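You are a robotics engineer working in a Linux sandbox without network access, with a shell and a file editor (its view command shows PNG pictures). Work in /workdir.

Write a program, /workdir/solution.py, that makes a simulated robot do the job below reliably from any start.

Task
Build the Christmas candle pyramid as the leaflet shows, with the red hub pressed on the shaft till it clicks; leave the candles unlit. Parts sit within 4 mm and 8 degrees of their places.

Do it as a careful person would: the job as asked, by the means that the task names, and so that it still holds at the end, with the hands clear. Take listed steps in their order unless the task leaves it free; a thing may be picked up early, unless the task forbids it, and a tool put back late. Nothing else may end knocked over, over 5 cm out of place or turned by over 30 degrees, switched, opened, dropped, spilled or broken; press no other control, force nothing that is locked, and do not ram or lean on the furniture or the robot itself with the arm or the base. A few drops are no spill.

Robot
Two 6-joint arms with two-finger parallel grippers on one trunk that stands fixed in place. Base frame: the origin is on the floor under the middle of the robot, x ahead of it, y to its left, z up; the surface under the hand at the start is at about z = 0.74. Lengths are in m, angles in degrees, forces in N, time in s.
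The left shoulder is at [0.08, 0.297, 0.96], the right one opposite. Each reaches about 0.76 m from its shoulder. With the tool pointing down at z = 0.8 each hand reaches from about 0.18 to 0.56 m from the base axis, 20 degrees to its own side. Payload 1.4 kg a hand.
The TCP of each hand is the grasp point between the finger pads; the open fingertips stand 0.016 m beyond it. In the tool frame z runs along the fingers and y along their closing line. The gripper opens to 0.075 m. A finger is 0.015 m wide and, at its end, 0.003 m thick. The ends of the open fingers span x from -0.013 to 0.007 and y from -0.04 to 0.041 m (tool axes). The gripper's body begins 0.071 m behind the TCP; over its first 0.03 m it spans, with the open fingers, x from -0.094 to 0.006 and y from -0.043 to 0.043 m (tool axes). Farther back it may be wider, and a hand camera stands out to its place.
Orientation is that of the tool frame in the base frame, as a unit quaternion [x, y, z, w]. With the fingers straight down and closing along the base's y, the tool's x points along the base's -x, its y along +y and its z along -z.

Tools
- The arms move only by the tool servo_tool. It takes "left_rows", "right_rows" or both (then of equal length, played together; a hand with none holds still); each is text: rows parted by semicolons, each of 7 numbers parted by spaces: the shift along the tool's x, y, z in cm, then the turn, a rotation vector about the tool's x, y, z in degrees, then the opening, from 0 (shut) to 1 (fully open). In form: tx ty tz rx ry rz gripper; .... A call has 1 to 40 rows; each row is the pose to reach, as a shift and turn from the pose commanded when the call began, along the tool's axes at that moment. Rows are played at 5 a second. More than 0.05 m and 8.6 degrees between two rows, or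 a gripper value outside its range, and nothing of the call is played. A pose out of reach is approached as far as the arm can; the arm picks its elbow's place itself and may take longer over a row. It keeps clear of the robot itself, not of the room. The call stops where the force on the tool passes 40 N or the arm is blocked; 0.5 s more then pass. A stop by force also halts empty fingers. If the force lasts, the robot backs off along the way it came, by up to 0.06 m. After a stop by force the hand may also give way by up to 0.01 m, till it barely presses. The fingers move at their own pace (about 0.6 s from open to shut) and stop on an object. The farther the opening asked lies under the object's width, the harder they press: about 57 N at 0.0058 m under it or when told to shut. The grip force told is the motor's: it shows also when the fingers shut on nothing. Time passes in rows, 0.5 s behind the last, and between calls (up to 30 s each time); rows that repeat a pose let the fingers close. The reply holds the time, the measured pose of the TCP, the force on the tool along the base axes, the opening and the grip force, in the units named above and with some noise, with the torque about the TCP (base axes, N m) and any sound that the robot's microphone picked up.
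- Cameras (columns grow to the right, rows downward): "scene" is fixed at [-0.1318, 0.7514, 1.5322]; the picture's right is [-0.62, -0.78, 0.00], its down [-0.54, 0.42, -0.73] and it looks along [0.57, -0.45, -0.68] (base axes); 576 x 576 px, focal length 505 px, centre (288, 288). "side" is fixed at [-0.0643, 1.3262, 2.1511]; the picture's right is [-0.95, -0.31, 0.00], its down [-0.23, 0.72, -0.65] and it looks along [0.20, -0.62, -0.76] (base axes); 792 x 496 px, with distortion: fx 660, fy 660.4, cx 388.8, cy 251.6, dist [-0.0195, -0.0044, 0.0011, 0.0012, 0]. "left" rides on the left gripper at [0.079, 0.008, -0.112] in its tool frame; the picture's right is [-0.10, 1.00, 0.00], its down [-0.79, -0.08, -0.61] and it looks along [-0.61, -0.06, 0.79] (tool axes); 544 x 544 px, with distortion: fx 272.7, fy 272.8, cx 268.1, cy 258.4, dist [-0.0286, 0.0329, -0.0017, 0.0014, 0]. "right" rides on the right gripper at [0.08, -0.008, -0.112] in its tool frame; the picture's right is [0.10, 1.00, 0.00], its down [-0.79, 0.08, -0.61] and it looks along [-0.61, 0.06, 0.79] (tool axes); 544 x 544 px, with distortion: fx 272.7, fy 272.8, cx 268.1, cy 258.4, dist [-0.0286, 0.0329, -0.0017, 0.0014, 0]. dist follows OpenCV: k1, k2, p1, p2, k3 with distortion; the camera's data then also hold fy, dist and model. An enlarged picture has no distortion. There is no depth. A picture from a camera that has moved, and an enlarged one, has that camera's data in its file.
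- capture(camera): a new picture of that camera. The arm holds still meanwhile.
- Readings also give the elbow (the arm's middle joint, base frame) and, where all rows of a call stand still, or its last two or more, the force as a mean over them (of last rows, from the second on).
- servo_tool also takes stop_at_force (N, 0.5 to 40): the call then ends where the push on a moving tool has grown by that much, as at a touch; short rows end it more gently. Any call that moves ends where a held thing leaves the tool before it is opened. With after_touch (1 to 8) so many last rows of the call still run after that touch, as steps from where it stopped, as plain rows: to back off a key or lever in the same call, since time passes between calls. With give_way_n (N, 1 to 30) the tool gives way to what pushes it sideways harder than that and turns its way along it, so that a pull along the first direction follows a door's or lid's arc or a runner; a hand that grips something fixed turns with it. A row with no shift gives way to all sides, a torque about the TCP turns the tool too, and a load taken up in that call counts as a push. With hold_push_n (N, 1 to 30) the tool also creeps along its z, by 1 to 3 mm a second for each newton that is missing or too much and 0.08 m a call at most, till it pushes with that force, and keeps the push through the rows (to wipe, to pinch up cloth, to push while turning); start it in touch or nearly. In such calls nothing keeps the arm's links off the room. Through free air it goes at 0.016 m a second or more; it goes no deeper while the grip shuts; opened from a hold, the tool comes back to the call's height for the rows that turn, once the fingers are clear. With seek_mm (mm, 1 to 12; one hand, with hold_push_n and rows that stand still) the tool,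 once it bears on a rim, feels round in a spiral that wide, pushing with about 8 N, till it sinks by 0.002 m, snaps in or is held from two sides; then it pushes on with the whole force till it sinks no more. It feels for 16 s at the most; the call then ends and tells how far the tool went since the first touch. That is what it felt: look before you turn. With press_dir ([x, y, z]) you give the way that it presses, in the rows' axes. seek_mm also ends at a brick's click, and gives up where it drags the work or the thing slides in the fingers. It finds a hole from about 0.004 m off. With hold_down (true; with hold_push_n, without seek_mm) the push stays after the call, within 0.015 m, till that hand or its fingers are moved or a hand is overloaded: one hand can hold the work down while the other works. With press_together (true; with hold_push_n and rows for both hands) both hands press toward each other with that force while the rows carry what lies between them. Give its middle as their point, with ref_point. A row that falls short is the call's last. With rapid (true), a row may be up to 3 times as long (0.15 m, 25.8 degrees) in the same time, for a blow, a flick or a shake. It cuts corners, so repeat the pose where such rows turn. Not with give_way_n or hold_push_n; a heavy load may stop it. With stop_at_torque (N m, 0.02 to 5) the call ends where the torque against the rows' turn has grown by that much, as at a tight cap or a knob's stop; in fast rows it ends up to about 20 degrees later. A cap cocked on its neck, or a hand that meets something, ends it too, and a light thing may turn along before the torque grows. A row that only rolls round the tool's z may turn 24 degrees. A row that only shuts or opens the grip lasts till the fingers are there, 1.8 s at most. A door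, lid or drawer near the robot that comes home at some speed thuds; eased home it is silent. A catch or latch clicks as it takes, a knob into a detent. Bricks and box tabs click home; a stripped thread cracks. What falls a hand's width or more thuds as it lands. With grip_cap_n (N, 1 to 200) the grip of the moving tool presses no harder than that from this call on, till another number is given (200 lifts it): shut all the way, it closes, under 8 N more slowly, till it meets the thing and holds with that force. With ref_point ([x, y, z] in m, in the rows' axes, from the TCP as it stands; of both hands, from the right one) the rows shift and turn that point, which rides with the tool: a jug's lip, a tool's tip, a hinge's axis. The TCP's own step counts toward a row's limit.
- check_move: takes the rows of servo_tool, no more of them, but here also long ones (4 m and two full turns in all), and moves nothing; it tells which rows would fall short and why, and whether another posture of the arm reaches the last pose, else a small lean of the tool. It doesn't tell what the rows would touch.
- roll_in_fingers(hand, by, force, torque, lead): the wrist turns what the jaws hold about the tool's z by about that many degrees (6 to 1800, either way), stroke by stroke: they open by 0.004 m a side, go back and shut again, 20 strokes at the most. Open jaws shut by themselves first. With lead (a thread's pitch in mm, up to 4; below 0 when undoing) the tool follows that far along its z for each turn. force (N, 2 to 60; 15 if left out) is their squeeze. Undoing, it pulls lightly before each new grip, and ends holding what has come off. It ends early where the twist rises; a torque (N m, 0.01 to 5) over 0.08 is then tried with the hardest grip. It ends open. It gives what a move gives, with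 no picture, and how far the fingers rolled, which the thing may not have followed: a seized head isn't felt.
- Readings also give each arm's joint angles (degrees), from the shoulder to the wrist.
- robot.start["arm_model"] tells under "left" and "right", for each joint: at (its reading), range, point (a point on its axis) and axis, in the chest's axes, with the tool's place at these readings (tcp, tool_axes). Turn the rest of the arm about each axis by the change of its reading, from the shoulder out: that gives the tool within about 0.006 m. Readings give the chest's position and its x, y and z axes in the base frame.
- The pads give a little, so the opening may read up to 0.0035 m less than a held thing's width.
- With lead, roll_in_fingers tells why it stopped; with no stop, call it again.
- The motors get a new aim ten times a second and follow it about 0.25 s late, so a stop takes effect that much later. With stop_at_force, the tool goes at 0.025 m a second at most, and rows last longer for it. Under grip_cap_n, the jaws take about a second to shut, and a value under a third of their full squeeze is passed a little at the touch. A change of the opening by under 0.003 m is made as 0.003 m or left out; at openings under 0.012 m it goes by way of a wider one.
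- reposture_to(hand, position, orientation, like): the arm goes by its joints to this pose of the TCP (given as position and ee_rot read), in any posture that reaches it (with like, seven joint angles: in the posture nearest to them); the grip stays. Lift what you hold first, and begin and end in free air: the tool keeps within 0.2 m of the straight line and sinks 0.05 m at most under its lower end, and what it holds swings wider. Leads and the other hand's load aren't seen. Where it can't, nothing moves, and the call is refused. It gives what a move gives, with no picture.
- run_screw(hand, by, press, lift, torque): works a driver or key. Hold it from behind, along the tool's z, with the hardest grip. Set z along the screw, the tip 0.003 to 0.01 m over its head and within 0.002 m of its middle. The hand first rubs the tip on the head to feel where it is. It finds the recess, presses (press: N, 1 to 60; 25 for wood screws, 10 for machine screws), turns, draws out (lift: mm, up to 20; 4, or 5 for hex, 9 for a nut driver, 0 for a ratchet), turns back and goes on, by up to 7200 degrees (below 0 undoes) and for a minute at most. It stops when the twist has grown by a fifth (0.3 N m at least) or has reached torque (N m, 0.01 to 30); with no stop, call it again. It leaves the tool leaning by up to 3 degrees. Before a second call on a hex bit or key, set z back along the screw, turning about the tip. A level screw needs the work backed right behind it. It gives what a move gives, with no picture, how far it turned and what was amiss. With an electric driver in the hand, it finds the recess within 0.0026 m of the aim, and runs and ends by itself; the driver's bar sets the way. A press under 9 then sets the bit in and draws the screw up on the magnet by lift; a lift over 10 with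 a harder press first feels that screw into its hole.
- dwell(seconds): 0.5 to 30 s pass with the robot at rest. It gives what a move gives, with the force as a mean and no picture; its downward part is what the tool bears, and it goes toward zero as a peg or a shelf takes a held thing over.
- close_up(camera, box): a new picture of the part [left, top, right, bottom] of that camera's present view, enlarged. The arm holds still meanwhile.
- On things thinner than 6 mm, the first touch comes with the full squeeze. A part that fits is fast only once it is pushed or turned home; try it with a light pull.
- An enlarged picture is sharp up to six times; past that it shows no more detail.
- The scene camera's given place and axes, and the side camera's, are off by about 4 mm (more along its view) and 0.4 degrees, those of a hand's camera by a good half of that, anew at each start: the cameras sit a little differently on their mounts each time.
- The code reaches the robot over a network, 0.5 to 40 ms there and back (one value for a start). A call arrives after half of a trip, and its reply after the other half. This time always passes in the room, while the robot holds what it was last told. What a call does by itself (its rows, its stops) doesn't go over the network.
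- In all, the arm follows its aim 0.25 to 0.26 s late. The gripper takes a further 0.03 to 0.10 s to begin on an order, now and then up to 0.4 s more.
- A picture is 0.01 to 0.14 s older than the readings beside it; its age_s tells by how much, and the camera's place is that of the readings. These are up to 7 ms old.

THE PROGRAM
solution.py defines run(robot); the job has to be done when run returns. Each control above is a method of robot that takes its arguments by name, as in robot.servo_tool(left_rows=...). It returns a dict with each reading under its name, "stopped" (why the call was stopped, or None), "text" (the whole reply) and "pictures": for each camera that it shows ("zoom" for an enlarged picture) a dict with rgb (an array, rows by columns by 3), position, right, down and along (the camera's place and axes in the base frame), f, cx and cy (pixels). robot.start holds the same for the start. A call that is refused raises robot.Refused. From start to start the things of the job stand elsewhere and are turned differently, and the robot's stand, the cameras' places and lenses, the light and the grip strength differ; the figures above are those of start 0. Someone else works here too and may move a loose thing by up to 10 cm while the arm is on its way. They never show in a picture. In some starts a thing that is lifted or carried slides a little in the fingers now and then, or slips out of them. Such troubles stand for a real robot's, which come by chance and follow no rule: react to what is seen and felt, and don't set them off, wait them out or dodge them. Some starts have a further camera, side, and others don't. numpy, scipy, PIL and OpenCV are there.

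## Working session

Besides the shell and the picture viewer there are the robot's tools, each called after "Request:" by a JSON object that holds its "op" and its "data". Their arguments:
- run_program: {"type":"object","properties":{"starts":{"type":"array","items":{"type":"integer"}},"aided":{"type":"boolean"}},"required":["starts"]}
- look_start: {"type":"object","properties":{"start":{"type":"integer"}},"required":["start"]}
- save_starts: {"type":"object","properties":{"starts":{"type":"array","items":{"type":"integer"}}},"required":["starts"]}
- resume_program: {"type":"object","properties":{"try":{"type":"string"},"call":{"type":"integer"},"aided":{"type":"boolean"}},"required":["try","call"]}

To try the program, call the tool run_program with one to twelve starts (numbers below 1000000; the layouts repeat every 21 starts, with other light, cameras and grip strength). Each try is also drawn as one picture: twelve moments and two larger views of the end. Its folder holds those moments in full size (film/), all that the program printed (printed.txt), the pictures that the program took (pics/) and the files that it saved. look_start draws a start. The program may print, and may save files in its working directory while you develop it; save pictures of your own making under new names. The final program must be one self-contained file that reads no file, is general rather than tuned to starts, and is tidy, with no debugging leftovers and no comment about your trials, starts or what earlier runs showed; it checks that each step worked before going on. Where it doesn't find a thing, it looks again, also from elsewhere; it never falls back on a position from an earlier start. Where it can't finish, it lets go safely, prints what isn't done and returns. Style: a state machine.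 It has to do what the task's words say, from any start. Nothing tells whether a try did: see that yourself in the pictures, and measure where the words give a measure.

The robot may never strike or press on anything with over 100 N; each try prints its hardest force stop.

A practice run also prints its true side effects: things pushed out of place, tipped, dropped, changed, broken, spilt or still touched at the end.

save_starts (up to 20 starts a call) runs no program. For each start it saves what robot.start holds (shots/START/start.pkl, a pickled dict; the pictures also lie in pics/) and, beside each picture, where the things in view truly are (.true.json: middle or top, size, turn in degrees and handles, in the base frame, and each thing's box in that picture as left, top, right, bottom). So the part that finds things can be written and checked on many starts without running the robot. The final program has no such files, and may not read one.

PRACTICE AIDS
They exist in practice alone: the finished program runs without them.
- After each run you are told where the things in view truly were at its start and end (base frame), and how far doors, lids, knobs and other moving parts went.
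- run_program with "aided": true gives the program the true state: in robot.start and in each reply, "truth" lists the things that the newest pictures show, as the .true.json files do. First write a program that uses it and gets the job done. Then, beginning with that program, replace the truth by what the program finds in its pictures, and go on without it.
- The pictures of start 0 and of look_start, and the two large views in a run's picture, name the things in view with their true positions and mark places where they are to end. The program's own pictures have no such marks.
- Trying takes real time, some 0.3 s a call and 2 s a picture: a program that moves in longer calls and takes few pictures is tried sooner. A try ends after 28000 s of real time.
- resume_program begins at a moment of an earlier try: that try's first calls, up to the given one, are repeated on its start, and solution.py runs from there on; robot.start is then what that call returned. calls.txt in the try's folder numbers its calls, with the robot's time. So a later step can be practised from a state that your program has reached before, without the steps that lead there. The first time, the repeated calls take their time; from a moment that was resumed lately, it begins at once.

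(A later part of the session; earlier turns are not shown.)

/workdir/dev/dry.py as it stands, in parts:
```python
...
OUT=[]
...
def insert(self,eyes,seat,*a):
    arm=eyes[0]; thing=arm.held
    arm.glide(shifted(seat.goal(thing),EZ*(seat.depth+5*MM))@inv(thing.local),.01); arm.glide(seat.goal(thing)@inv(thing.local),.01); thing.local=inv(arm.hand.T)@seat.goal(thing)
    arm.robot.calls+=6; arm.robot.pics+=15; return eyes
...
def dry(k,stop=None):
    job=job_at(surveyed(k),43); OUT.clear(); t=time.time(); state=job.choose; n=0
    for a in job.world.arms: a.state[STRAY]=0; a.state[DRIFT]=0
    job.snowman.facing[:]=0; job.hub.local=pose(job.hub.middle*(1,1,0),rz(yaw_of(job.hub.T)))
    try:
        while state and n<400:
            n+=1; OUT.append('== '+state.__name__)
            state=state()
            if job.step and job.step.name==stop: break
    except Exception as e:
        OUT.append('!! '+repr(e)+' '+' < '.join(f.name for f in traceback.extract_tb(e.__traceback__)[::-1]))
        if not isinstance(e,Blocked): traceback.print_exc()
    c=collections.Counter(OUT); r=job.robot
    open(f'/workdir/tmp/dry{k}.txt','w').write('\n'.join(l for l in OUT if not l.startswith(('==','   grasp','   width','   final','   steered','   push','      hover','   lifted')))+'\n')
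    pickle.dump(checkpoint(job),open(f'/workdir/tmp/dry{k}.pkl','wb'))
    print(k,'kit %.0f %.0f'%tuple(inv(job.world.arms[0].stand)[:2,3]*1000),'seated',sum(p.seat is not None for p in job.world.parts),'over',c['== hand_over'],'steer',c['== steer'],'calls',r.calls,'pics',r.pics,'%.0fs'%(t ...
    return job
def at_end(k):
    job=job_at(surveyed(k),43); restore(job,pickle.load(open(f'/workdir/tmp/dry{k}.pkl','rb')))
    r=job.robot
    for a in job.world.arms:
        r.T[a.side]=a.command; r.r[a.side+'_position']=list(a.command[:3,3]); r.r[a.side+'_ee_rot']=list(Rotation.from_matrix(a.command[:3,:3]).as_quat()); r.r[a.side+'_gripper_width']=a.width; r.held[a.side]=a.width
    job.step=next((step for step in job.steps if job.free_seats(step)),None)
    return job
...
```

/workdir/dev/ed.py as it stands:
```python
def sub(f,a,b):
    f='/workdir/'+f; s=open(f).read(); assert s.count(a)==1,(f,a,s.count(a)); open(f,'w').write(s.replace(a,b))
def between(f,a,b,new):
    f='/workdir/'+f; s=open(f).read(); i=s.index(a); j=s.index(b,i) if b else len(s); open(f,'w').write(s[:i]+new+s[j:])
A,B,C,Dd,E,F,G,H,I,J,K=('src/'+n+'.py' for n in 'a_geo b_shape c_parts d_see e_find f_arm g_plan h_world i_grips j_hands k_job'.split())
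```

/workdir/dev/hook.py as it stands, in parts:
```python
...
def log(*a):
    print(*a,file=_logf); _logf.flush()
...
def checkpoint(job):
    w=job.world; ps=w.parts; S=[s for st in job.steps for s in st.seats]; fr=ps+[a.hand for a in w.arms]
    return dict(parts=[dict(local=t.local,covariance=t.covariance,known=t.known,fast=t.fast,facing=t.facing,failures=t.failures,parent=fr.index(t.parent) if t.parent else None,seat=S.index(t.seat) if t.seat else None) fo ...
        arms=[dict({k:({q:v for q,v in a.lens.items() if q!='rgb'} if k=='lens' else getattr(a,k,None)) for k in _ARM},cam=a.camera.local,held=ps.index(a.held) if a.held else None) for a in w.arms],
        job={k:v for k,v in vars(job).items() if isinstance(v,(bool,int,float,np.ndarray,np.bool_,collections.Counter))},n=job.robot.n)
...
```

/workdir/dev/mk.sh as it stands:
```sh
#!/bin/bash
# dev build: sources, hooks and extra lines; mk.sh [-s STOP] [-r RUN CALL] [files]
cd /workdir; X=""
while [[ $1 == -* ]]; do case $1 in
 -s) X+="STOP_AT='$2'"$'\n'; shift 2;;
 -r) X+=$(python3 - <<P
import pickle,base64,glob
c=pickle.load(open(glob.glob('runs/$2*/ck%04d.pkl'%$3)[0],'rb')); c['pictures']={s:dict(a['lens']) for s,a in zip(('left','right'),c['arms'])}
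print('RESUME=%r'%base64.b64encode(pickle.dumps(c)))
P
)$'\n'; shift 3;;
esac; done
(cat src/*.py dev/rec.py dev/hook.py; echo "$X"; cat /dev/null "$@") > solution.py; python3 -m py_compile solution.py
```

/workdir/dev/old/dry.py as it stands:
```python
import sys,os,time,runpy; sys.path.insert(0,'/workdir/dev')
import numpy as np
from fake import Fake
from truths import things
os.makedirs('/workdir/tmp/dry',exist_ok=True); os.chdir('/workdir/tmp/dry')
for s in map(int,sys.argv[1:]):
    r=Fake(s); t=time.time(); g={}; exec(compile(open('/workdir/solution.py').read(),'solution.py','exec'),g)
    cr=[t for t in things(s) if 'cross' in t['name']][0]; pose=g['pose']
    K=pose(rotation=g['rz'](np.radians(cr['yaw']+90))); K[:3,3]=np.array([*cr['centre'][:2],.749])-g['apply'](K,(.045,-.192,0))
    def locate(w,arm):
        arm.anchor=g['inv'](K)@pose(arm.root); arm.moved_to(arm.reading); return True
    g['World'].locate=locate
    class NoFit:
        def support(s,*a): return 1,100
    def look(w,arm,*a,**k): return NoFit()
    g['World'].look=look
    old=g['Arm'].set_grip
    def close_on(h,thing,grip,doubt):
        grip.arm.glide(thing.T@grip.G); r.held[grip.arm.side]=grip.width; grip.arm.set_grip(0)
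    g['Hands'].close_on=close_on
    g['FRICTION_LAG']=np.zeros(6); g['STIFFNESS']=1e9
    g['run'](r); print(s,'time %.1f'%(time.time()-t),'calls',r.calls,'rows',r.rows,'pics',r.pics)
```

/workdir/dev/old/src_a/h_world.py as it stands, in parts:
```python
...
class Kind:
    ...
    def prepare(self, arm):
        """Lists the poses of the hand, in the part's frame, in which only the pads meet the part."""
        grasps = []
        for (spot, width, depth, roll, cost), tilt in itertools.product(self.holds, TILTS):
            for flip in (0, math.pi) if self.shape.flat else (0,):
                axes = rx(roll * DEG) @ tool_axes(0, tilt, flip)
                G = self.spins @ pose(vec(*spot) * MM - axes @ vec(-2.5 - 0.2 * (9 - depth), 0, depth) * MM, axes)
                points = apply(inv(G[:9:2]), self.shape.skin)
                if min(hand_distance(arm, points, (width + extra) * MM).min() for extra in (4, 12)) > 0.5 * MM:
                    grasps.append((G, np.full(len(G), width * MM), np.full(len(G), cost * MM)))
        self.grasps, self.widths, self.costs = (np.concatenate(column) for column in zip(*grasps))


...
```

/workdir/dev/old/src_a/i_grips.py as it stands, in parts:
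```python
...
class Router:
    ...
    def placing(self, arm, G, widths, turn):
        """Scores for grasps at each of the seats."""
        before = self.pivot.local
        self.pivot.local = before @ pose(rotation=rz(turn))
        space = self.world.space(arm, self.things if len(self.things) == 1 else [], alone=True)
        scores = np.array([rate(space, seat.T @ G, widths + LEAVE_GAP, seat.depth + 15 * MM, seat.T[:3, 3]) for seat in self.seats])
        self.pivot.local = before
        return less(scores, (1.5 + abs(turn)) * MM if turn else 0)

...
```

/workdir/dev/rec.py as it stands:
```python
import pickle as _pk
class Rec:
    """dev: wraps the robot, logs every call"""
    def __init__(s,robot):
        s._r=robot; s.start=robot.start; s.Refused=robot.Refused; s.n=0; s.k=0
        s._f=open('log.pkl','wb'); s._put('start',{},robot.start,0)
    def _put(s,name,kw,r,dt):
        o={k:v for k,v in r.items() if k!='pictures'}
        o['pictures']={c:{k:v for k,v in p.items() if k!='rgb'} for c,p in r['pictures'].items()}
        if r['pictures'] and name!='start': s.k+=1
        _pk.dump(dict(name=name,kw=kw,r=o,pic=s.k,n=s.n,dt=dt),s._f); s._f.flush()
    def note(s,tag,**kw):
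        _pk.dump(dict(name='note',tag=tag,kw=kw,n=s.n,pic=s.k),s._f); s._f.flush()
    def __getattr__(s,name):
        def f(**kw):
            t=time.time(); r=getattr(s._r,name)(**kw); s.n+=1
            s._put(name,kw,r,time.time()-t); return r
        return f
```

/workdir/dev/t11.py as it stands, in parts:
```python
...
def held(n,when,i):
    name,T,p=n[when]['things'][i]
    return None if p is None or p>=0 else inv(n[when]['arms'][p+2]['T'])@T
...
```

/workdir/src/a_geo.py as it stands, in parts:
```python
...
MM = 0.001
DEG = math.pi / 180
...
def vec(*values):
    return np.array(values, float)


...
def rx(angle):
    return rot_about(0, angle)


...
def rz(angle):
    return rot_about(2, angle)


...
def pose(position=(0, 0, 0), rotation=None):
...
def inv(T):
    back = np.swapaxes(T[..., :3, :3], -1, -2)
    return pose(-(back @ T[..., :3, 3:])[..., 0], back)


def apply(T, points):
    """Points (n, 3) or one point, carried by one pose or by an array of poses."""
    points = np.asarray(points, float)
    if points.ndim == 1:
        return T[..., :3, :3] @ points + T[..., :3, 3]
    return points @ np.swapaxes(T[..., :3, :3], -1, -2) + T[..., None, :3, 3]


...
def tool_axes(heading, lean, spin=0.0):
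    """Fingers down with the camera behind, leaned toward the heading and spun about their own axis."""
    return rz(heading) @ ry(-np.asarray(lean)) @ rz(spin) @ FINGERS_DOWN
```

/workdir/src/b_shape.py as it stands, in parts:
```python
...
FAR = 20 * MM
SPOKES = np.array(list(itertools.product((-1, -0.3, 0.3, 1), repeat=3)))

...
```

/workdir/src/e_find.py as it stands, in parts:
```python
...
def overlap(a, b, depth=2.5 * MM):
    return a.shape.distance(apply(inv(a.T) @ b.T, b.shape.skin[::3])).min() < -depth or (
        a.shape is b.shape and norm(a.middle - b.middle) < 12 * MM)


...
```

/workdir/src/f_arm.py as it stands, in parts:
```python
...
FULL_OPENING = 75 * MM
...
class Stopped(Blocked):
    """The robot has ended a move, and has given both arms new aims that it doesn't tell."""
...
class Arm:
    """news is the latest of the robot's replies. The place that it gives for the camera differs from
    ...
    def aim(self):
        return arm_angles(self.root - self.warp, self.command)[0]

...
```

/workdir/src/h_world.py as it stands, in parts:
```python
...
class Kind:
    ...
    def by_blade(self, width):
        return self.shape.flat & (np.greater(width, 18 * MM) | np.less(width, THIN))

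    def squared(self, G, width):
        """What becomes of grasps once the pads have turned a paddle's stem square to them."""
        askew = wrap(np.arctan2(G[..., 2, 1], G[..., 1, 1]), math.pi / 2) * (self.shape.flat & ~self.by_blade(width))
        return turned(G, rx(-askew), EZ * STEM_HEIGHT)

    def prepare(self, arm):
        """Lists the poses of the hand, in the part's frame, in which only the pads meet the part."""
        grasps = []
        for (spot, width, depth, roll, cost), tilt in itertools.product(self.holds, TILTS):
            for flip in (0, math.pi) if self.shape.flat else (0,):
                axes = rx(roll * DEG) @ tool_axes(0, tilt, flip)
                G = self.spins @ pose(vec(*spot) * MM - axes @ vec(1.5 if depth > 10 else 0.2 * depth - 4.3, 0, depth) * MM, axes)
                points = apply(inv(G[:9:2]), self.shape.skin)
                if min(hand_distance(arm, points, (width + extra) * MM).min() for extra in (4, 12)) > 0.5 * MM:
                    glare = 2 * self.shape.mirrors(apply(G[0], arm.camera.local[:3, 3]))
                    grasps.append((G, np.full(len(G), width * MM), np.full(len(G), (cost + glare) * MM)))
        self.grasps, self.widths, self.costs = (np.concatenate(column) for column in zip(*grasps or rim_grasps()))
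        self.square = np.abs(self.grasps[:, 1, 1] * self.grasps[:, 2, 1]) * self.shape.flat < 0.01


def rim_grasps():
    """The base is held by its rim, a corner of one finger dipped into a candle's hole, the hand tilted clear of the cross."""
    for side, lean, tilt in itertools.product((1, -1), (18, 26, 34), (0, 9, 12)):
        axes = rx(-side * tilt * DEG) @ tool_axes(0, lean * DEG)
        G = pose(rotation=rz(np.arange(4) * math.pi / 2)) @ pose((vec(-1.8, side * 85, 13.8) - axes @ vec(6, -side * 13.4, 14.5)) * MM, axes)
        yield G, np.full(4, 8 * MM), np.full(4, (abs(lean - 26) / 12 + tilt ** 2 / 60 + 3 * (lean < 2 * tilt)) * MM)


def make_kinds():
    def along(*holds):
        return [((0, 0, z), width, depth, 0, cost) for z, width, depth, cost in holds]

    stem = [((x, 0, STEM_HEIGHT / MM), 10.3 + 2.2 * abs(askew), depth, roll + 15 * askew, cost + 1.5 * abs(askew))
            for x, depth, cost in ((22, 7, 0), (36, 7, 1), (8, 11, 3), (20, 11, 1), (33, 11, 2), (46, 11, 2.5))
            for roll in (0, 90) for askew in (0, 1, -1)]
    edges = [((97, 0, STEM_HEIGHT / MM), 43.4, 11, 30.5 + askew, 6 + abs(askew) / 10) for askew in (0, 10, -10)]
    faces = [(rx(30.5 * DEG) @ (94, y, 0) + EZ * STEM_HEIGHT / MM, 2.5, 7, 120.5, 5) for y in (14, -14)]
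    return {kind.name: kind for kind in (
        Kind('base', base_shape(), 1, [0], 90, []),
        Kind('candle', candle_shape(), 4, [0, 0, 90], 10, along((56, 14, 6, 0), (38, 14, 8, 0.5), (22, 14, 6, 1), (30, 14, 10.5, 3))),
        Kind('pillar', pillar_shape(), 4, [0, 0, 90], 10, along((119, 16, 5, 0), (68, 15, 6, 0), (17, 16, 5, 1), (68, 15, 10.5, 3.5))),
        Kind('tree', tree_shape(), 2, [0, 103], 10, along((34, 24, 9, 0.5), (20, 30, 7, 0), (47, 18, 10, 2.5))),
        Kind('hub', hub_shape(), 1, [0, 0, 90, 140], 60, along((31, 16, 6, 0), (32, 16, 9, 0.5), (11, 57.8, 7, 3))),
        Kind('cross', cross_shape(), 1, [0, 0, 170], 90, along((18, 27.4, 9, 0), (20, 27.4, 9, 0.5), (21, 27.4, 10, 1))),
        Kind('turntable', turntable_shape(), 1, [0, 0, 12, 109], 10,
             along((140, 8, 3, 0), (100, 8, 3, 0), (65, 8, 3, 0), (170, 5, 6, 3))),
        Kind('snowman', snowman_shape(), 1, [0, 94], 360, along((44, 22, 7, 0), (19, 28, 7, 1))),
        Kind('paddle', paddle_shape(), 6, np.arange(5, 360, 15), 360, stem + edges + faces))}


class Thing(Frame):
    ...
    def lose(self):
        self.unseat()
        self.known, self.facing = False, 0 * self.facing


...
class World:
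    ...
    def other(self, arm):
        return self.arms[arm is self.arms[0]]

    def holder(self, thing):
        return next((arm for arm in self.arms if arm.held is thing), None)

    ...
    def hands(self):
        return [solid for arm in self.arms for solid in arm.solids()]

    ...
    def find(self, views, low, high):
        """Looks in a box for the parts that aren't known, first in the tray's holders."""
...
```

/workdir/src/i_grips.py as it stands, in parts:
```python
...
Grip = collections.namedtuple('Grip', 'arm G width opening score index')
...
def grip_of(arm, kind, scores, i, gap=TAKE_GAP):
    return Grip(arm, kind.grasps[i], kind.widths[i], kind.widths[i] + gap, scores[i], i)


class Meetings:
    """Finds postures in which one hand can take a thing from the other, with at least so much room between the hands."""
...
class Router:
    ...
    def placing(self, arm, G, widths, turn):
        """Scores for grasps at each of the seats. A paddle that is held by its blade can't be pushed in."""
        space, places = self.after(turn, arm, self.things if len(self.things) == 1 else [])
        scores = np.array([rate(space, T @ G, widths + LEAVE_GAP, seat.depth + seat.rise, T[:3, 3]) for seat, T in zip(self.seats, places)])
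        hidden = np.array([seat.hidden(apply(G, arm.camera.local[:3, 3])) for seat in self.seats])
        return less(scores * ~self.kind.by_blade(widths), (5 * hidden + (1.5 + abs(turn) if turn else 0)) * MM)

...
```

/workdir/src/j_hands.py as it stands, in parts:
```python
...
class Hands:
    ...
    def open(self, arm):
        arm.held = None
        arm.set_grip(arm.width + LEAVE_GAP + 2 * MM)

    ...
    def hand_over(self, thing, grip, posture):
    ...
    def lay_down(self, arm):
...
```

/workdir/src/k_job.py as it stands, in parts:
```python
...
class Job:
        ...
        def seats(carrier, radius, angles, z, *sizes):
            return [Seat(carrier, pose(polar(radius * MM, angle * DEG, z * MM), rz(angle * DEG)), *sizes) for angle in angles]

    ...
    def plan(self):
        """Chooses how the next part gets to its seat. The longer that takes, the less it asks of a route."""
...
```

```bash
cd /workdir; cat src/g_plan.py; cat dev/off.py
```

```text
# ---------------------------------------------------------------------------------------------
# Planning: clearance from the room, the kit and the other arm; ways between postures.
# ---------------------------------------------------------------------------------------------

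ROOM = vec(
    ((-212, -380, -99), (130, 380, -1.5)),     # tray, which a fingertip may just touch
    ((-999, -600, -999), (220, 600, -10.5)),   # table, likewise
    ((-310, -999, -99), (400, -570, 999)),     # armoire
    ((-999, 580, -99), (400, 999, 999)),       # left wall
    ((128, -450, 55), (400, 450, 105)),        # ledge under the leaflets
    ((155, -450, 55), (400, 450, 190)),        # leaflets
    ((170, -999, 190), (400, 999, 999)),
    ((30, -520, 497), (400, 520, 999)),        # shelf
    ((-110, 415, -9), (110, 600, 35)),         # cloths
    ((-230, -560, -9), (100, -392, 28))) * MM
RIMS = np.vstack([np.linspace(*ends, 150) for ends in vec(
    ((-212, -380, -1), (-212, 380, -1)), ((-212, -380, -1), (130, -380, -1)), ((-212, 380, -1), (130, 380, -1)),
    ((128, -450, 55), (128, 450, 55)), ((128, -450, 105), (128, 450, 105)), ((155, -450, 190), (155, 450, 190))) * MM])
TRUNK = vec([(-0.4, -0.44, 0.84), (0.185, 0.44, 0.905)],
            [(0, 0.23, 0.9), (0.135, 0.37, 1.03)], [(0, -0.37, 0.9), (0.135, -0.23, 1.03)])


def box_distance(points, boxes):
    """From points (..., 3) to the nearest of some boxes, each given by two corners."""
    nearest = np.full(points.shape[:-1], 1.0)
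    low, high = points.reshape(-1, 3).min(0) - 0.08, points.reshape(-1, 3).max(0) + 0.08
    for start, end in boxes[(boxes[:, 0] < high).all(1) & (boxes[:, 1] > low).all(1)]:
        out = np.maximum(start - points, points - end)
        nearest = np.minimum(nearest, norm(np.maximum(out, 0)) + np.minimum(out.max(-1), 0))
    return nearest


def hand_distance(arm, points, opening):
    """How far points, given in the tool's axes, lie from the fingers; the body counts as 3 mm larger."""
    folded = points.copy()
    folded[..., 1] = np.abs(points[..., 1]) - opening / 2
    body = np.minimum(arm.hand.shape.distance(points), arm.stalk.shape.distance(points - np.float32(arm.stalk.local[:3, 3])))
    return np.minimum(arm.fingers[0].shape.distance(folded), body - 3 * MM)


def hand_points(arm, opening, which, load=None):
    """The skin or the corners of the hand and its load, in the tool's axes."""
    places = [np.zeros(3), arm.stalk.local[:3, 3], EY * opening / 2, -EY * opening / 2]
    points = [getattr(frame.shape, which) + place for frame, place in zip(arm.solids(), places)]
    return np.vstack(points + ([apply(load[1], getattr(load[0], which))] if load else []))


def hull(arm, q, opening, load=None):
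    """The hand's corners, the arm's balls and their radii in some postures, as the robot itself takes them to be."""
    readings = q - arm.errors(q, 0, arm.state)
    return (apply(arm_frames(arm.root, readings)[2], hand_points(arm, opening, 'corners', load)),
            link_balls(arm.root, readings), LINK_RADII + LINK_MARGINS + arm.shyness)


def arms_apart(a, b):
    """The room between two hulls."""
    def between(points, other):
        return (norm(points[..., None, :] - other[1][..., None, :, :]) - other[2]).min(-1)

    return np.min([(between(a[1], b) - a[2]).min(-1), between(a[0], b).min(-1) - 11 * MM, between(b[0], a).min(-1) - 11 * MM], 0)


class Space:
    """What an arm has to keep clear of. The first of the solids is the tray."""

    def __init__(self, arm, solids, other=None):
        self.arm = arm
        self.other = other and hull(other, other.q, other.width)
        solids = list(solids) + (other.solids() if other else [])
        cloud = np.vstack([apply(solid.T, solid.shape.skin) for solid in solids] + [solids[0].shape.edges[:, :3]])
        self.cloud = np.float32(cloud[(cloud[:, 2] > 0.5 * MM) | (box_distance(cloud, ROOM[:1]) > 2 * MM)])
        self.coarse = thinned(self.cloud[self.cloud[:, 2] > 30 * MM], 15 * MM)
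        self.cloud = np.vstack([self.cloud, np.float32(RIMS)])

    def clearance(self, q, opening, load=None):
        """The least gap in each posture, up to FAR. load is a shape and its pose in the hand."""
        q = np.reshape(q, (-1, 6))
        return np.concatenate([self.gaps(q[k:k + 12], opening, load) for k in range(0, len(q), 12)] + [np.zeros(0)])

    def gaps(self, q, opening, load):
        arm = self.arm
        T, balls = arm.pose_at(q), arm.balls_at(q)
        corners = apply(T, hand_points(arm, opening, 'corners', load))
        furniture = box_distance(corners, ROOM).min(1)
        gaps = [furniture, 5 * furniture, (box_distance(balls, ROOM) - LINK_RADII).min(1),
                box_distance(apply(inv(arm.stand), corners), TRUNK).min(1) - 5 * MM,
                (box_distance(apply(inv(arm.stand), balls[:, 5:]), TRUNK) - LINK_RADII[5:]).min(1)]
        if len(self.coarse):
            squares = (balls ** 2).sum(-1)[..., None] - 2 * balls @ self.coarse.T + (self.coarse ** 2).sum(1)
            gaps.append((np.sqrt(np.maximum(squares.min(2), 0)) - LINK_RADII).min(1) - 10 * MM)
        if self.other:
            gaps.append(arms_apart(hull(arm, q, opening, load), self.other))
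        low, high = corners.min((0, 1)) - FAR, corners.max((0, 1)) + FAR
        near = self.cloud[((self.cloud > low) & (self.cloud < high)).all(1)]
        if len(near):
            gaps.append(hand_distance(arm, apply(np.float32(inv(T)), near), opening).min(1))
            if load:
                gaps.append(load[0].distance(apply(np.float32(inv(T @ load[1])), near)).min(1) - 2 * MM)
        return np.minimum(np.min(gaps, 0), FAR - 3 * MM)

    def way(self, start, goal, opening, load=None):
        """Postures that lead from start to goal, found by growing a tree from each; None if there are none.
        The longer the search takes, the less room it asks for."""
        arm, rng, ends = self.arm, np.random.default_rng(0), np.array([start, goal])
        at_ends = np.minimum(self.clearance(ends, opening, load), 14 * MM) - 1.5 * MM

        def marks(q):
            return apply(arm.pose_at(q), vec((0, 0, 0), (0.09, 0, -0.12), (-0.04, 0, -0.2)))

        def apart(a, b):
            return norm(marks(a) - marks(b)).max(-1) + 0.06 * np.abs(a - b).max(-1)

        def advance(a, b, margin):
            """b if the straight way to it is free, or else a posture well short of what is in the way."""
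            q = a + (b - a) * np.linspace(0, 1, 3 + int(apart(a, b) / (12 * MM)))[:, None]
            need = np.minimum(margin, (at_ends + apart(q[:, None], ends) / 8).min(1))
            for k in range(1, len(q), 6):
                tight = self.clearance(q[k:k + 6], opening, load) < need[k:k + 6]
                if tight.any():
                    return q[int((k + tight.argmax() - 1) * 0.7)]
            return b

        def grow(tree, target, margin):
            branch = tree[apart(np.array([branch[-1] for branch in tree]), target).argmin()]
            reached = advance(branch[-1], target, margin)
            if reached is target or apart(reached, branch[-1]) > 10 * MM:
                tree.append(branch + [reached])
                return tree[-1]
            return branch

        def targets(end):
            """Postures around an end and, in turn, ones that are drawn back from the work."""
            yield end
            for size in itertools.cycle((0.04, 0.1, 0.06, 0.15)):
                T = arm.pose_at(end)
                step = (rng.normal(0, 0.5, 3) * (1, 1, 0) + EZ * rng.random() - T[:3, 2] * rng.random()) * size
                near = shifted(T, step)
                q = start + (goal - start) * rng.uniform(-0.1, 1.1) + rng.normal(0, 0.2, 6)
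                q[1:3] += rng.uniform(-1, 0), rng.uniform(-0.4, 0.7)
                yield from (q for q, room in map(arm.angles, (near, arm.pose_at(q)))
                            if room > 0.02 and not (load and arm.pose_at(q)[0, 3] < min(TABLE_EDGE + 60 * MM, T[0, 3])))

        trees, sources = [[[start]], [[goal]]], [targets(start), targets(goal)]
        for k, margin in enumerate(np.repeat(vec(14, 8, 4, 1.5) * MM, (40, 60, 80, 150))):
            own = grow(trees[k % 2], next(sources[k % 2]), margin)
            other = grow(trees[1 - k % 2], own[-1], margin)
            if other[-1] is own[-1]:
                path = (own + other[-2::-1])[::-1 if k % 2 else 1]
                way = [0]
                while way[-1] < len(path) - 1:
                    way.append(next((i for i in range(len(path) - 1, way[-1] + 1, -1)
                                     if advance(path[way[-1]], path[i], max(margin, 8 * MM)) is path[i]), way[-1] + 1))
                return np.array(path)[way[1:]]
        return None
# offline harness: restore a checkpoint on a stand-in robot, replay the logged looks
from base import *
import glob,pickle
from fake import Fake
_h=open('/workdir/dev/hook.py').read(); exec(_h[_h.index('_ARM='):_h.index('_choose=')])
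def log(*a): print(*a)
import base as _b; _b.log=log
def rundir(run): return sorted(glob.glob(f'/workdir/runs/{run}') or glob.glob(f'/workdir/runs/{run}*'))[0]
_kinds={}; _prep=Kind.prepare
def _prep2(self,arm):
    if self.name not in _kinds: _prep(self,arm); _kinds[self.name]=self.grasps,self.widths,self.costs,self.square
    self.grasps,self.widths,self.costs,self.square=_kinds[self.name]
Kind.prepare=_prep2
make_kinds=functools.cache(make_kinds); tray_shape=functools.cache(tray_shape); palm_shape=functools.cache(palm_shape); finger_shape=functools.cache(finger_shape); camera_shape=functools.cache(camera_shape)
def job_at(run,ck='end'):
    d=rundir(run); r=Fake(int(d.split('start')[1])%21,False); r.n=0; job=Job(r)
    c=pickle.load(open(f'{d}/end.pkl' if ck=='end' else f'{d}/ck{ck:04d}.pkl','rb')); restore(job,c)
    for a in job.world.arms:
        r.T[a.side]=a.command; r.r[a.side+'_position']=list(a.command[:3,3]); r.r[a.side+'_ee_rot']=list(Rotation.from_matrix(a.command[:3,:3]).as_quat()); r.r[a.side+'_gripper_width']=a.width
    return job
def set_state(w,st):
    fr=w.parts+[None]*0
    for a,d in zip(w.arms,st['arms']):
        a.hand.local=d['T']; a.camera.local=d['cam']; a.stalk.local=pose(d['cam'][:3,3]); a.width=d['width']; a.gain=d['gain']; a.held=None
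        for f,s in zip(a.fingers,(1,-1)): f.local=pose((0,s*a.width/2,0))
    for t,(n,T,p) in zip(w.parts,st['things']):
        t.known=n!='?'; t.parent=None; t.local=T
    for t,(n,T,p) in zip(w.parts,st['things']):
        if p is not None:
            Frame.attach(t,w.parts[p] if p>=0 else w.arms[p+2].hand)
            if p<0: w.arms[p+2].held=t
def notes(run):
    d=rundir(run); L=load(d); P={}
    for e in L:
        if e['name']!='note' and e['r']['pictures'] and e['name']!='start': P[e['pic']]=e
    return {e['kw']['id']:dict(e['kw'],n=e['n'],get=lambda e=e:[(pic(d,P[k]),s) for k,s in e['kw']['pics']]) for e in L if e['name']=='note' and e['tag']=='fit'}
def views_of(w,n,when='after'):
    set_state(w,n[when]); arm={a.side:a for a in w.arms}
    return [View(p,arm[s].camera,arm[s].gain) for p,s in n['get']()]
def kept(w,N,ids):
    return [v.keep(w.hands()) for i in ids for v in views_of(w,N[i])]
```

```bash
cd /workdir; grep -h "^   width .* 27.4" runs/03[5-9]_*/dev.txt runs/04*/dev.txt | awk '{printf "%.1f\n",$2}' | sort -n | uniq -c | tr '\n' ';'; echo; grep -h "^   route cross" runs/03[9]_*/dev.txt runs/04*/dev.txt | grep array | cut -c1-110 | awk '{print $3,$4,$5}' | tr '\n' ' '
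```

```text
      1 25.7;      3 25.8;      5 25.9;     10 26.0;      6 26.1;      4 26.2;      5 26.3;      1 26.4;      1 26.6;      2 26.7;      3 26.8;      1 26.9;      1 27.2;      3 27.3;      3 27.5;      4 27.6;      6 27.7;      4 27.8;
12.5 [('left', 24, 12.5 [('right', 30, 12.3 [('left', 42, 12.4 [('right', 42, 12.3 [('right', 42, 12.5 [('right', 42, 12.4 [('left', 42, 11.8 [('left', 48, 12.5 [('right', 42, 8.4 [('right', 48, 12.5 [('left', 42, 5.6 [('right', 54, 12.4 [('left', 42, 12.5 [('left', 36, 12.4 [('right', 30, 12.3 [('left', 36, 12.5 [('left', 42, 12.0 [('right', 48, 11.2 [('right', 48, 12.4 [('right', 42, 12.2 [('left', 48, 12.5 [('left', 42, 12.1 [('left', 48, 12.4 [('left', 42, 11.0 [('right', 48, 12.5 [('left', 42, 11.1 [('right', 48, 12.3 [('right', 42, 12.5 [('left', 42, 12.4 [('left', 36, 12.4 [('right', 42, 12.5 [('right', 42, 12.5 [('right', 42, 12.4 [('left', 42, 12.2 [('left', 48, 12.4 [('left', 42, 12.4 [('right', 42, 7.3 [('right', 54, 12.3 [('left', 42, 
```

```bash
cd /workdir/dev; export OMP_NUM_THREADS=1 OPENBLAS_NUM_THREADS=1; cat > /tmp/e.py <<'E'
from ed import *
sub(H,"""    def squared(self, G, width):""","""    def goes_in(self, width):
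        \"\"\"A paddle that is held by its blade can't be pushed in, and the cross, held by an arm, would jam.\"\"\"
        return ~self.by_blade(width) & ((self.name != 'cross') | np.greater(width, 23.5 * MM))

    def squared(self, G, width):""")
sub(H,"""        grasps = []
        for (spot,""","""        grasps = list(rim_grasps() if self.name == 'base' else arm_grasps() if self.name == 'cross' else ())
        for (spot,""")
sub(H,"zip(*grasps or rim_grasps()))","zip(*grasps))")
sub(H,"""def make_kinds():""","""def arm_grasps():
    \"\"\"The cross is picked up by one of its arms when it lies upside down.\"\"\"
    for radius, heading in itertools.product((40, 58), (0, math.pi)):
        axes = rx(math.pi) @ tool_axes(heading, np.arange(-24, 57, 10) * DEG)
        G = pose(rotation=rz(np.arange(0.5, 4)[:, None] * math.pi / 2)) @ pose((vec(radius, 0, 4.5) - axes @ vec(-2.7, 0, 8)) * MM, axes)
        yield G.reshape(-1, 4, 4), np.full(36, 21.4 * MM), np.full(36, 4 * MM)


def make_kinds():""")
sub(I,"scores * ~self.kind.by_blade(widths)","scores * self.kind.goes_in(widths)")
sub(I,"""        \"\"\"Scores for grasps at each of the seats. A paddle that is held by its blade can't be pushed in.\"\"\"""","""        \"\"\"Scores for grasps at each of the seats.\"\"\"""")
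E
PYTHONPATH=$PYTHONPATH:/workdir/dev python3 /tmp/e.py && ./mk.sh && cat > t19.py <<'E'
# an upside-down cross at random places, pillars seated
from dry import *
import dry as D
for k in map(int,sys.argv[1:]):
    job=dry(k,'cross'); ck=checkpoint(job); rng=np.random.default_rng(k)
    pickle.dump(ck,open(f'/workdir/tmp/dry{k}.pkl','wb'))
    for trial in range(5):
        job=at_end(k); w=job.world; c=job.cross
        while True:
            T=pose(rotation=rz(rng.uniform(0,7))@rx(rng.choice([180,170])*DEG)@rz(rng.choice([0,45])*DEG))
            T[2,3]=-apply(T,c.shape.corners)[:,2].min(); T[:2,3]=rng.uniform((-.2,-.3),(.06,.25)); c.local=T
            if not any(overlap(c,o,1*MM) or overlap(o,c,1*MM) for o in [w.tray]+w.things if o is not c): break
        OUT.clear(); state=job.choose; t=time.time()
        try:
            for n in range(14):
                state=state()
                if c.seat: break
        except Exception as e: OUT.append('   route !! '+repr(e))
        print(k,T[:3,3]*1000,'seated',bool(c.seat),'%.0fs'%(time.time()-t)); print('\n'.join(l[:190] for l in OUT if l.startswith('   route')),flush=True)
E
(timeout 560 python3 t19.py 0 7 > ../tmp/o1 2>&1 & timeout 560 python3 t19.py 16 3 > ../tmp/o2 2>&1; wait); cat ../tmp/o1 ../tmp/o2
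```

```text
0 kit 502 212 seated 8 over 0 steer 0 calls 154 pics 216 15s cross 
16 kit 571 5 seated 8 over 1 steer 1 calls 168 pics 230 18s cross 
```

```bash
cd /workdir/dev; export OMP_NUM_THREADS=1 OPENBLAS_NUM_THREADS=1; sed -i 's/        while True:/        for _ in range(3000):/; s/if not any(overlap(c,o,1\*MM) or overlap(o,c,1\*MM) for o in \[w.tray\]+w.things if o is not c): break/if not any(overlap(c,o,1*MM) for o in w.things if o is not c) and not overlap(w.tray,c,2.6*MM): break/' t19.py; (timeout 500 python3 -u t19.py 0 7 > ../tmp/o1 2>&1 & timeout 500 python3 -u t19.py 16 3 > ../tmp/o2 2>&1; wait); cat ../tmp/o1 ../tmp/o2
```

```text
0 kit 502 212 seated 8 over 0 steer 0 calls 154 pics 216 14s cross 
0 [  12.12 -298.49   23.66] seated True 1s
   route cross 8.8 [('left', 144, array([29., 29.,  3.])), ('right', 75, array([ 2., -2., 21.]))] turn 0 0.3s
   route cross 10.7 [('left', 144, array([29., 29.,  3.])), ('right', 60, array([-2., -2., 24.]))] turn 0 0.0s
   route cross 11.7 [] turn 0 0.0s
0 [  18.74 -263.32    9.  ] seated False 0s
   route cross 0.0 [] turn 0 0.1s
   route !! NoRoute('no grip brings the cross to its place')
0 [  30.91 -175.77    9.  ] seated False 0s
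   route cross 0.0 [] turn 0 0.1s
   route !! NoRoute('no grip brings the cross to its place')
0 [  20.56 -219.99    9.  ] seated False 0s
   route cross 0.0 [] turn 0 0.1s
   route !! NoRoute('no grip brings the cross to its place')
0 [-188.8   152.49    9.  ] seated True 1s
   route cross 7.2 [('left', 156, array([ 40., -40.,   3.])), ('right', 75, array([-2., -1., 21.]))] turn 0 0.3s
   route cross 10.7 [('left', 156, array([ 40., -40.,   3.])), ('right', 60, array([-2.,  2., 24.]))] turn 0 0.0s
   route cross 11.7 [] turn 0 0.0s
7 kit 522 155 seated 8 over 0 steer 1 calls 164 pics 224 14s cross 
7 [   1.68 -176.14   23.66] seated True 1s
   route cross 9.0 [('left', 154, array([29., 29.,  3.])), ('right', 54, array([ 2., -2., 24.]))] turn 0 0.3s
   route cross 11.2 [('left', 154, array([29., 29.,  3.])), ('right', 54, array([ 2., -2., 24.]))] turn 0 0.1s
   route cross 12.2 [] turn 0 0.0s
7 [  15.81 -215.05    9.  ] seated False 0s
   route cross 0.0 [] turn 0 0.2s
   route !! NoRoute('no grip brings the cross to its place')
7 [  18.44 -238.18    9.  ] seated False 0s
   route cross 0.0 [] turn 0 0.1s
   route !! NoRoute('no grip brings the cross to its place')
7 [ -10.2  -237.74   23.66] seated True 1s
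   route cross 7.3 [('left', 154, array([-29.,  29.,   3.])), ('right', 54, array([ 2., -2., 24.]))] turn 0 0.3s
   route cross 11.2 [('left', 154, array([-29.,  29.,   3.])), ('right', 54, array([ 2., -2., 24.]))] turn 0 0.1s
   route cross 12.2 [] turn 0 0.0s
7 [-158.01 -285.31    9.  ] seated False 0s
   route cross 0.0 [] turn 0 0.2s
   route !! NoRoute('no grip brings the cross to its place')
16 kit 571 5 seated 8 over 1 steer 1 calls 168 pics 230 17s cross 
16 [  37.98 -260.3    23.66] seated True 1s
   route cross 9.0 [('right', 176, array([ 29., -29.,   3.])), ('left', 54, array([-3.,  0., 24.]))] turn 0 0.3s
   route cross 12.5 [('right', 176, array([ 29., -29.,   3.])), ('left', 42, array([ 1., -1., 23.]))] turn 0 0.1s
   route cross 13.0 [] turn 0 0.0s
16 [  33.65 -286.62    9.  ] seated False 0s
   route cross 0.0 [] turn 0 0.1s
   route !! NoRoute('no grip brings the cross to its place')
16 [  41.78 -290.24   23.66] seated True 1s
   route cross 8.9 [('right', 154, array([29., 29.,  3.])), ('left', 54, array([-3.,  0., 24.]))] turn 0 0.2s
   route cross 12.0 [('right', 154, array([29., 29.,  3.])), ('left', 42, array([ 1.,  1., 23.]))] turn 0 0.1s
   route cross 13.0 [] turn 0 0.0s
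16 [-168.74 -235.11   23.66] seated True 1s
   route cross 9.0 [('right', 174, array([-41.,  41.,   2.])), ('left', 42, array([-2.,  1., 24.]))] turn 0 0.3s
   route cross 12.5 [('right', 174, array([-41.,  41.,   3.])), ('left', 42, array([ 1.,  1., 23.]))] turn 0 0.1s
   route cross 13.0 [] turn 0 0.0s
16 [ -12.27 -259.17   23.66] seated True 1s
   route cross 9.0 [('right', 174, array([41., 41.,  2.])), ('left', 54, array([-3.,  0., 24.]))] turn 0 0.2s
   route cross 12.5 [('right', 174, array([41., 41.,  3.])), ('left', 42, array([-1., -1., 23.]))] turn 0 0.1s
   route cross 13.0 [] turn 0 0.0s
3 kit 586 214 seated 8 over 0 steer 1 calls 160 pics 222 16s cross 
3 [  28.4  -243.72   23.66] seated True 1s
   route cross 8.5 [('right', 164, array([ 28., -28.,   2.])), ('left', 54, array([-3.,  0., 24.]))] turn 0 0.2s
   route cross 12.5 [('right', 164, array([ 29., -29.,   3.])), ('left', 30, array([ 1., -0., 23.]))] turn 0 0.1s
   route cross 13.0 [] turn 0 0.0s
3 [  21.23 -207.06    9.  ] seated False 0s
   route cross 0.0 [] turn 0 0.1s
   route !! NoRoute('no grip brings the cross to its place')
3 [-26.03 -12.32   9.  ] seated False 0s
   route cross 0.0 [] turn 0 0.2s
   route !! NoRoute('no grip brings the cross to its place')
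3 [-113.46 -191.53   23.66] seated True 2s
   route cross 4.6 [('left', 176, array([29., 29.,  3.])), ('right', 75, array([ 2., -2., 21.]))] turn 0 0.2s
   route cross 9.9 [('left', 176, array([29., 28.,  2.])), ('right', 75, array([-2., -2., 21.]))] turn 0 0.0s
   route cross 10.4 [] turn 0 0.0s
3 [-197.67 -264.66    9.  ] seated True 1s
   route cross 7.9 [('left', 176, array([-41.,  41.,   3.])), ('right', 75, array([ 2., -2., 21.]))] turn 0 0.2s
   route cross 9.9 [('left', 176, array([-42.,  41.,   2.])), ('right', 75, array([ 2., -2., 21.]))] turn 0 0.0s
   route cross 10.4 [] turn 0 0.0s
```

```bash
cd /workdir/dev; export OMP_NUM_THREADS=1 OPENBLAS_NUM_THREADS=1; cat > /tmp/e.py <<'E'
from ed import *
sub(B,"SPOKES = np.array(list(itertools.product((-1, -0.3, 0.3, 1), repeat=3)))","SPOKES = vec(*itertools.product((-1, -0.3, 0.3, 1), repeat=3), (0.01, 0.01, 1))")
E
PYTHONPATH=$PYTHONPATH:/workdir/dev python3 /tmp/e.py && ./mk.sh && (timeout 500 python3 -u t19.py 0 7 > ../tmp/o1 2>&1 & timeout 500 python3 -u t19.py 16 3 > ../tmp/o2 2>&1; wait); cat ../tmp/o1 ../tmp/o2 | grep -v "^   route cross [1-9]"
```

```text
0 kit 502 212 seated 8 over 0 steer 0 calls 154 pics 216 14s cross 
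0 [  12.12 -298.49   23.66] seated True 1s
0 [  18.74 -263.32   24.  ] seated True 1s
0 [  30.91 -175.77   24.  ] seated True 1s
0 [  20.56 -219.99   24.  ] seated True 1s
0 [-188.8   152.49   24.  ] seated True 1s
7 kit 522 155 seated 8 over 0 steer 1 calls 164 pics 224 14s cross 
7 [   1.68 -176.14   23.66] seated True 1s
7 [ -20.07 -189.67   24.  ] seated True 1s
7 [  15.81 -215.05   24.  ] seated True 1s
7 [ -24.12 -217.07   24.  ] seated True 1s
7 [  18.44 -238.18   24.  ] seated True 1s
16 kit 571 5 seated 8 over 1 steer 1 calls 168 pics 230 17s cross 
16 [ -30.04 -258.37   24.  ] seated True 1s
16 [ -26.45 -177.74   24.  ] seated True 1s
16 [  37.98 -260.3    23.66] seated True 1s
16 [ -22.49 -219.83   24.  ] seated True 1s
16 [-137.14 -231.17   24.  ] seated True 1s
3 kit 586 214 seated 8 over 0 steer 1 calls 160 pics 222 15s cross 
3 [-122.42 -127.31   24.  ] seated True 2s
3 [ -12.24 -179.71   24.  ] seated True 1s
3 [  28.4  -243.72   23.66] seated True 1s
3 [ -40.64 -191.85   24.  ] seated True 1s
3 [  21.23 -207.06   24.  ] seated True 1s
```

```bash
cd /workdir/dev; export OMP_NUM_THREADS=1 OPENBLAS_NUM_THREADS=1; cat > x_drop.py <<'E'
# ---- dev: injected drops
_inj={}
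_init=Job.__init__
def _init2(self,robot):
    _init(self,robot)
    rng=np.random.default_rng(int(robot.start['pictures']['scene']['rgb'][::7,::7].sum()))
    _inj.update(rng=rng,what=rng.choice(WHAT),n=rng.integers(0,4),done=False)
    print('inject',_inj['what'],_inj['n'])
Job.__init__=_init2
_send=Arm.send
def _send2(self,readings):
    if self.held and not _inj['done'] and self.held.kind.name==_inj['what'] and len(readings)>3:
        _inj['n']-=1
        if _inj['n']<0 or len(readings)>9 and _inj['rng'].random()<.7:
            _inj['done']=True; k=_inj['rng'].integers(2,len(readings)+1)
            _send(self,readings[:k]); log('   DROP at',self.held.T[:3,3]*1000,'tilt %.0f'%(math.acos(self.held.T[2,2])/DEG)); print('drop at',self.held.T[:3,3]*1000)
            self.grip=(self.width+.012)/FULL_OPENING; _send(self,[self.aim()]*4); self.grip=0; _send(self,[self.aim()]*3)
            raise Stopped('stopped in row 1 (%s hand): the held thing left the tool'%self.side)
    _send(self,readings)
Arm.send=_send2
_take=Job.take
def take(self):
    nxt=_take(self); w=self.world; c=self.cross
    if _inj['what']=='flip' and not _inj['done'] and w.holder(c):
        _inj['done']=True; a=w.holder(c); b=w.other(a); m=Meetings(w,c,5*MM); kind=c.kind
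        giver=Grip(a,inv(c.local),a.width,None,13*MM,None)
        found=[(*m.find(giver,g),g) for g in (grip_of(b,kind,kind.costs,i) for i in np.flatnonzero(kind.widths<.023))]
        s,q,g=max(found,key=lambda f:f[0]); log('   FLIP',s)
        self.hands.hand_over(c,g,q); self.hands.lay_down(b); print('flipped at',c.T[:3,3]*1000,c.T[2,2]); c.lose()
        return self.survey
    return nxt
Job.take=take
E
echo "WHAT=['cross','cross','turntable','turntable','flip']" > /tmp/w.py; ./mk.sh -s candle /tmp/w.py dev/x_drop.py && python3 - <<'E'
import sys; sys.path.insert(0,'/workdir/dev')
from dry import *
job=dry(0,'cross'); w=job.world; c=job.cross; job.plan(); job.take()
a=w.holder(c); b=w.other(a); m=Meetings(w,c,5*MM); kind=c.kind
giver=Grip(a,inv(c.local),a.width,None,13*MM,None)
found=[(*m.find(giver,g),g) for g in (grip_of(b,kind,kind.costs,i) for i in np.flatnonzero(kind.widths<.023))]
s,q,g=max(found,key=lambda f:f[0]); print(s)
job.hands.hand_over(c,g,q); job.hands.lay_down(b); print(c.T[:3,3]*1000,c.T[2,2])
E
```

```text
0 kit 502 212 seated 8 over 0 steer 0 calls 154 pics 216 14s cross 
0.013000000000000001
[ -29.8  -288.01   26.17] -0.9998480503370786
```

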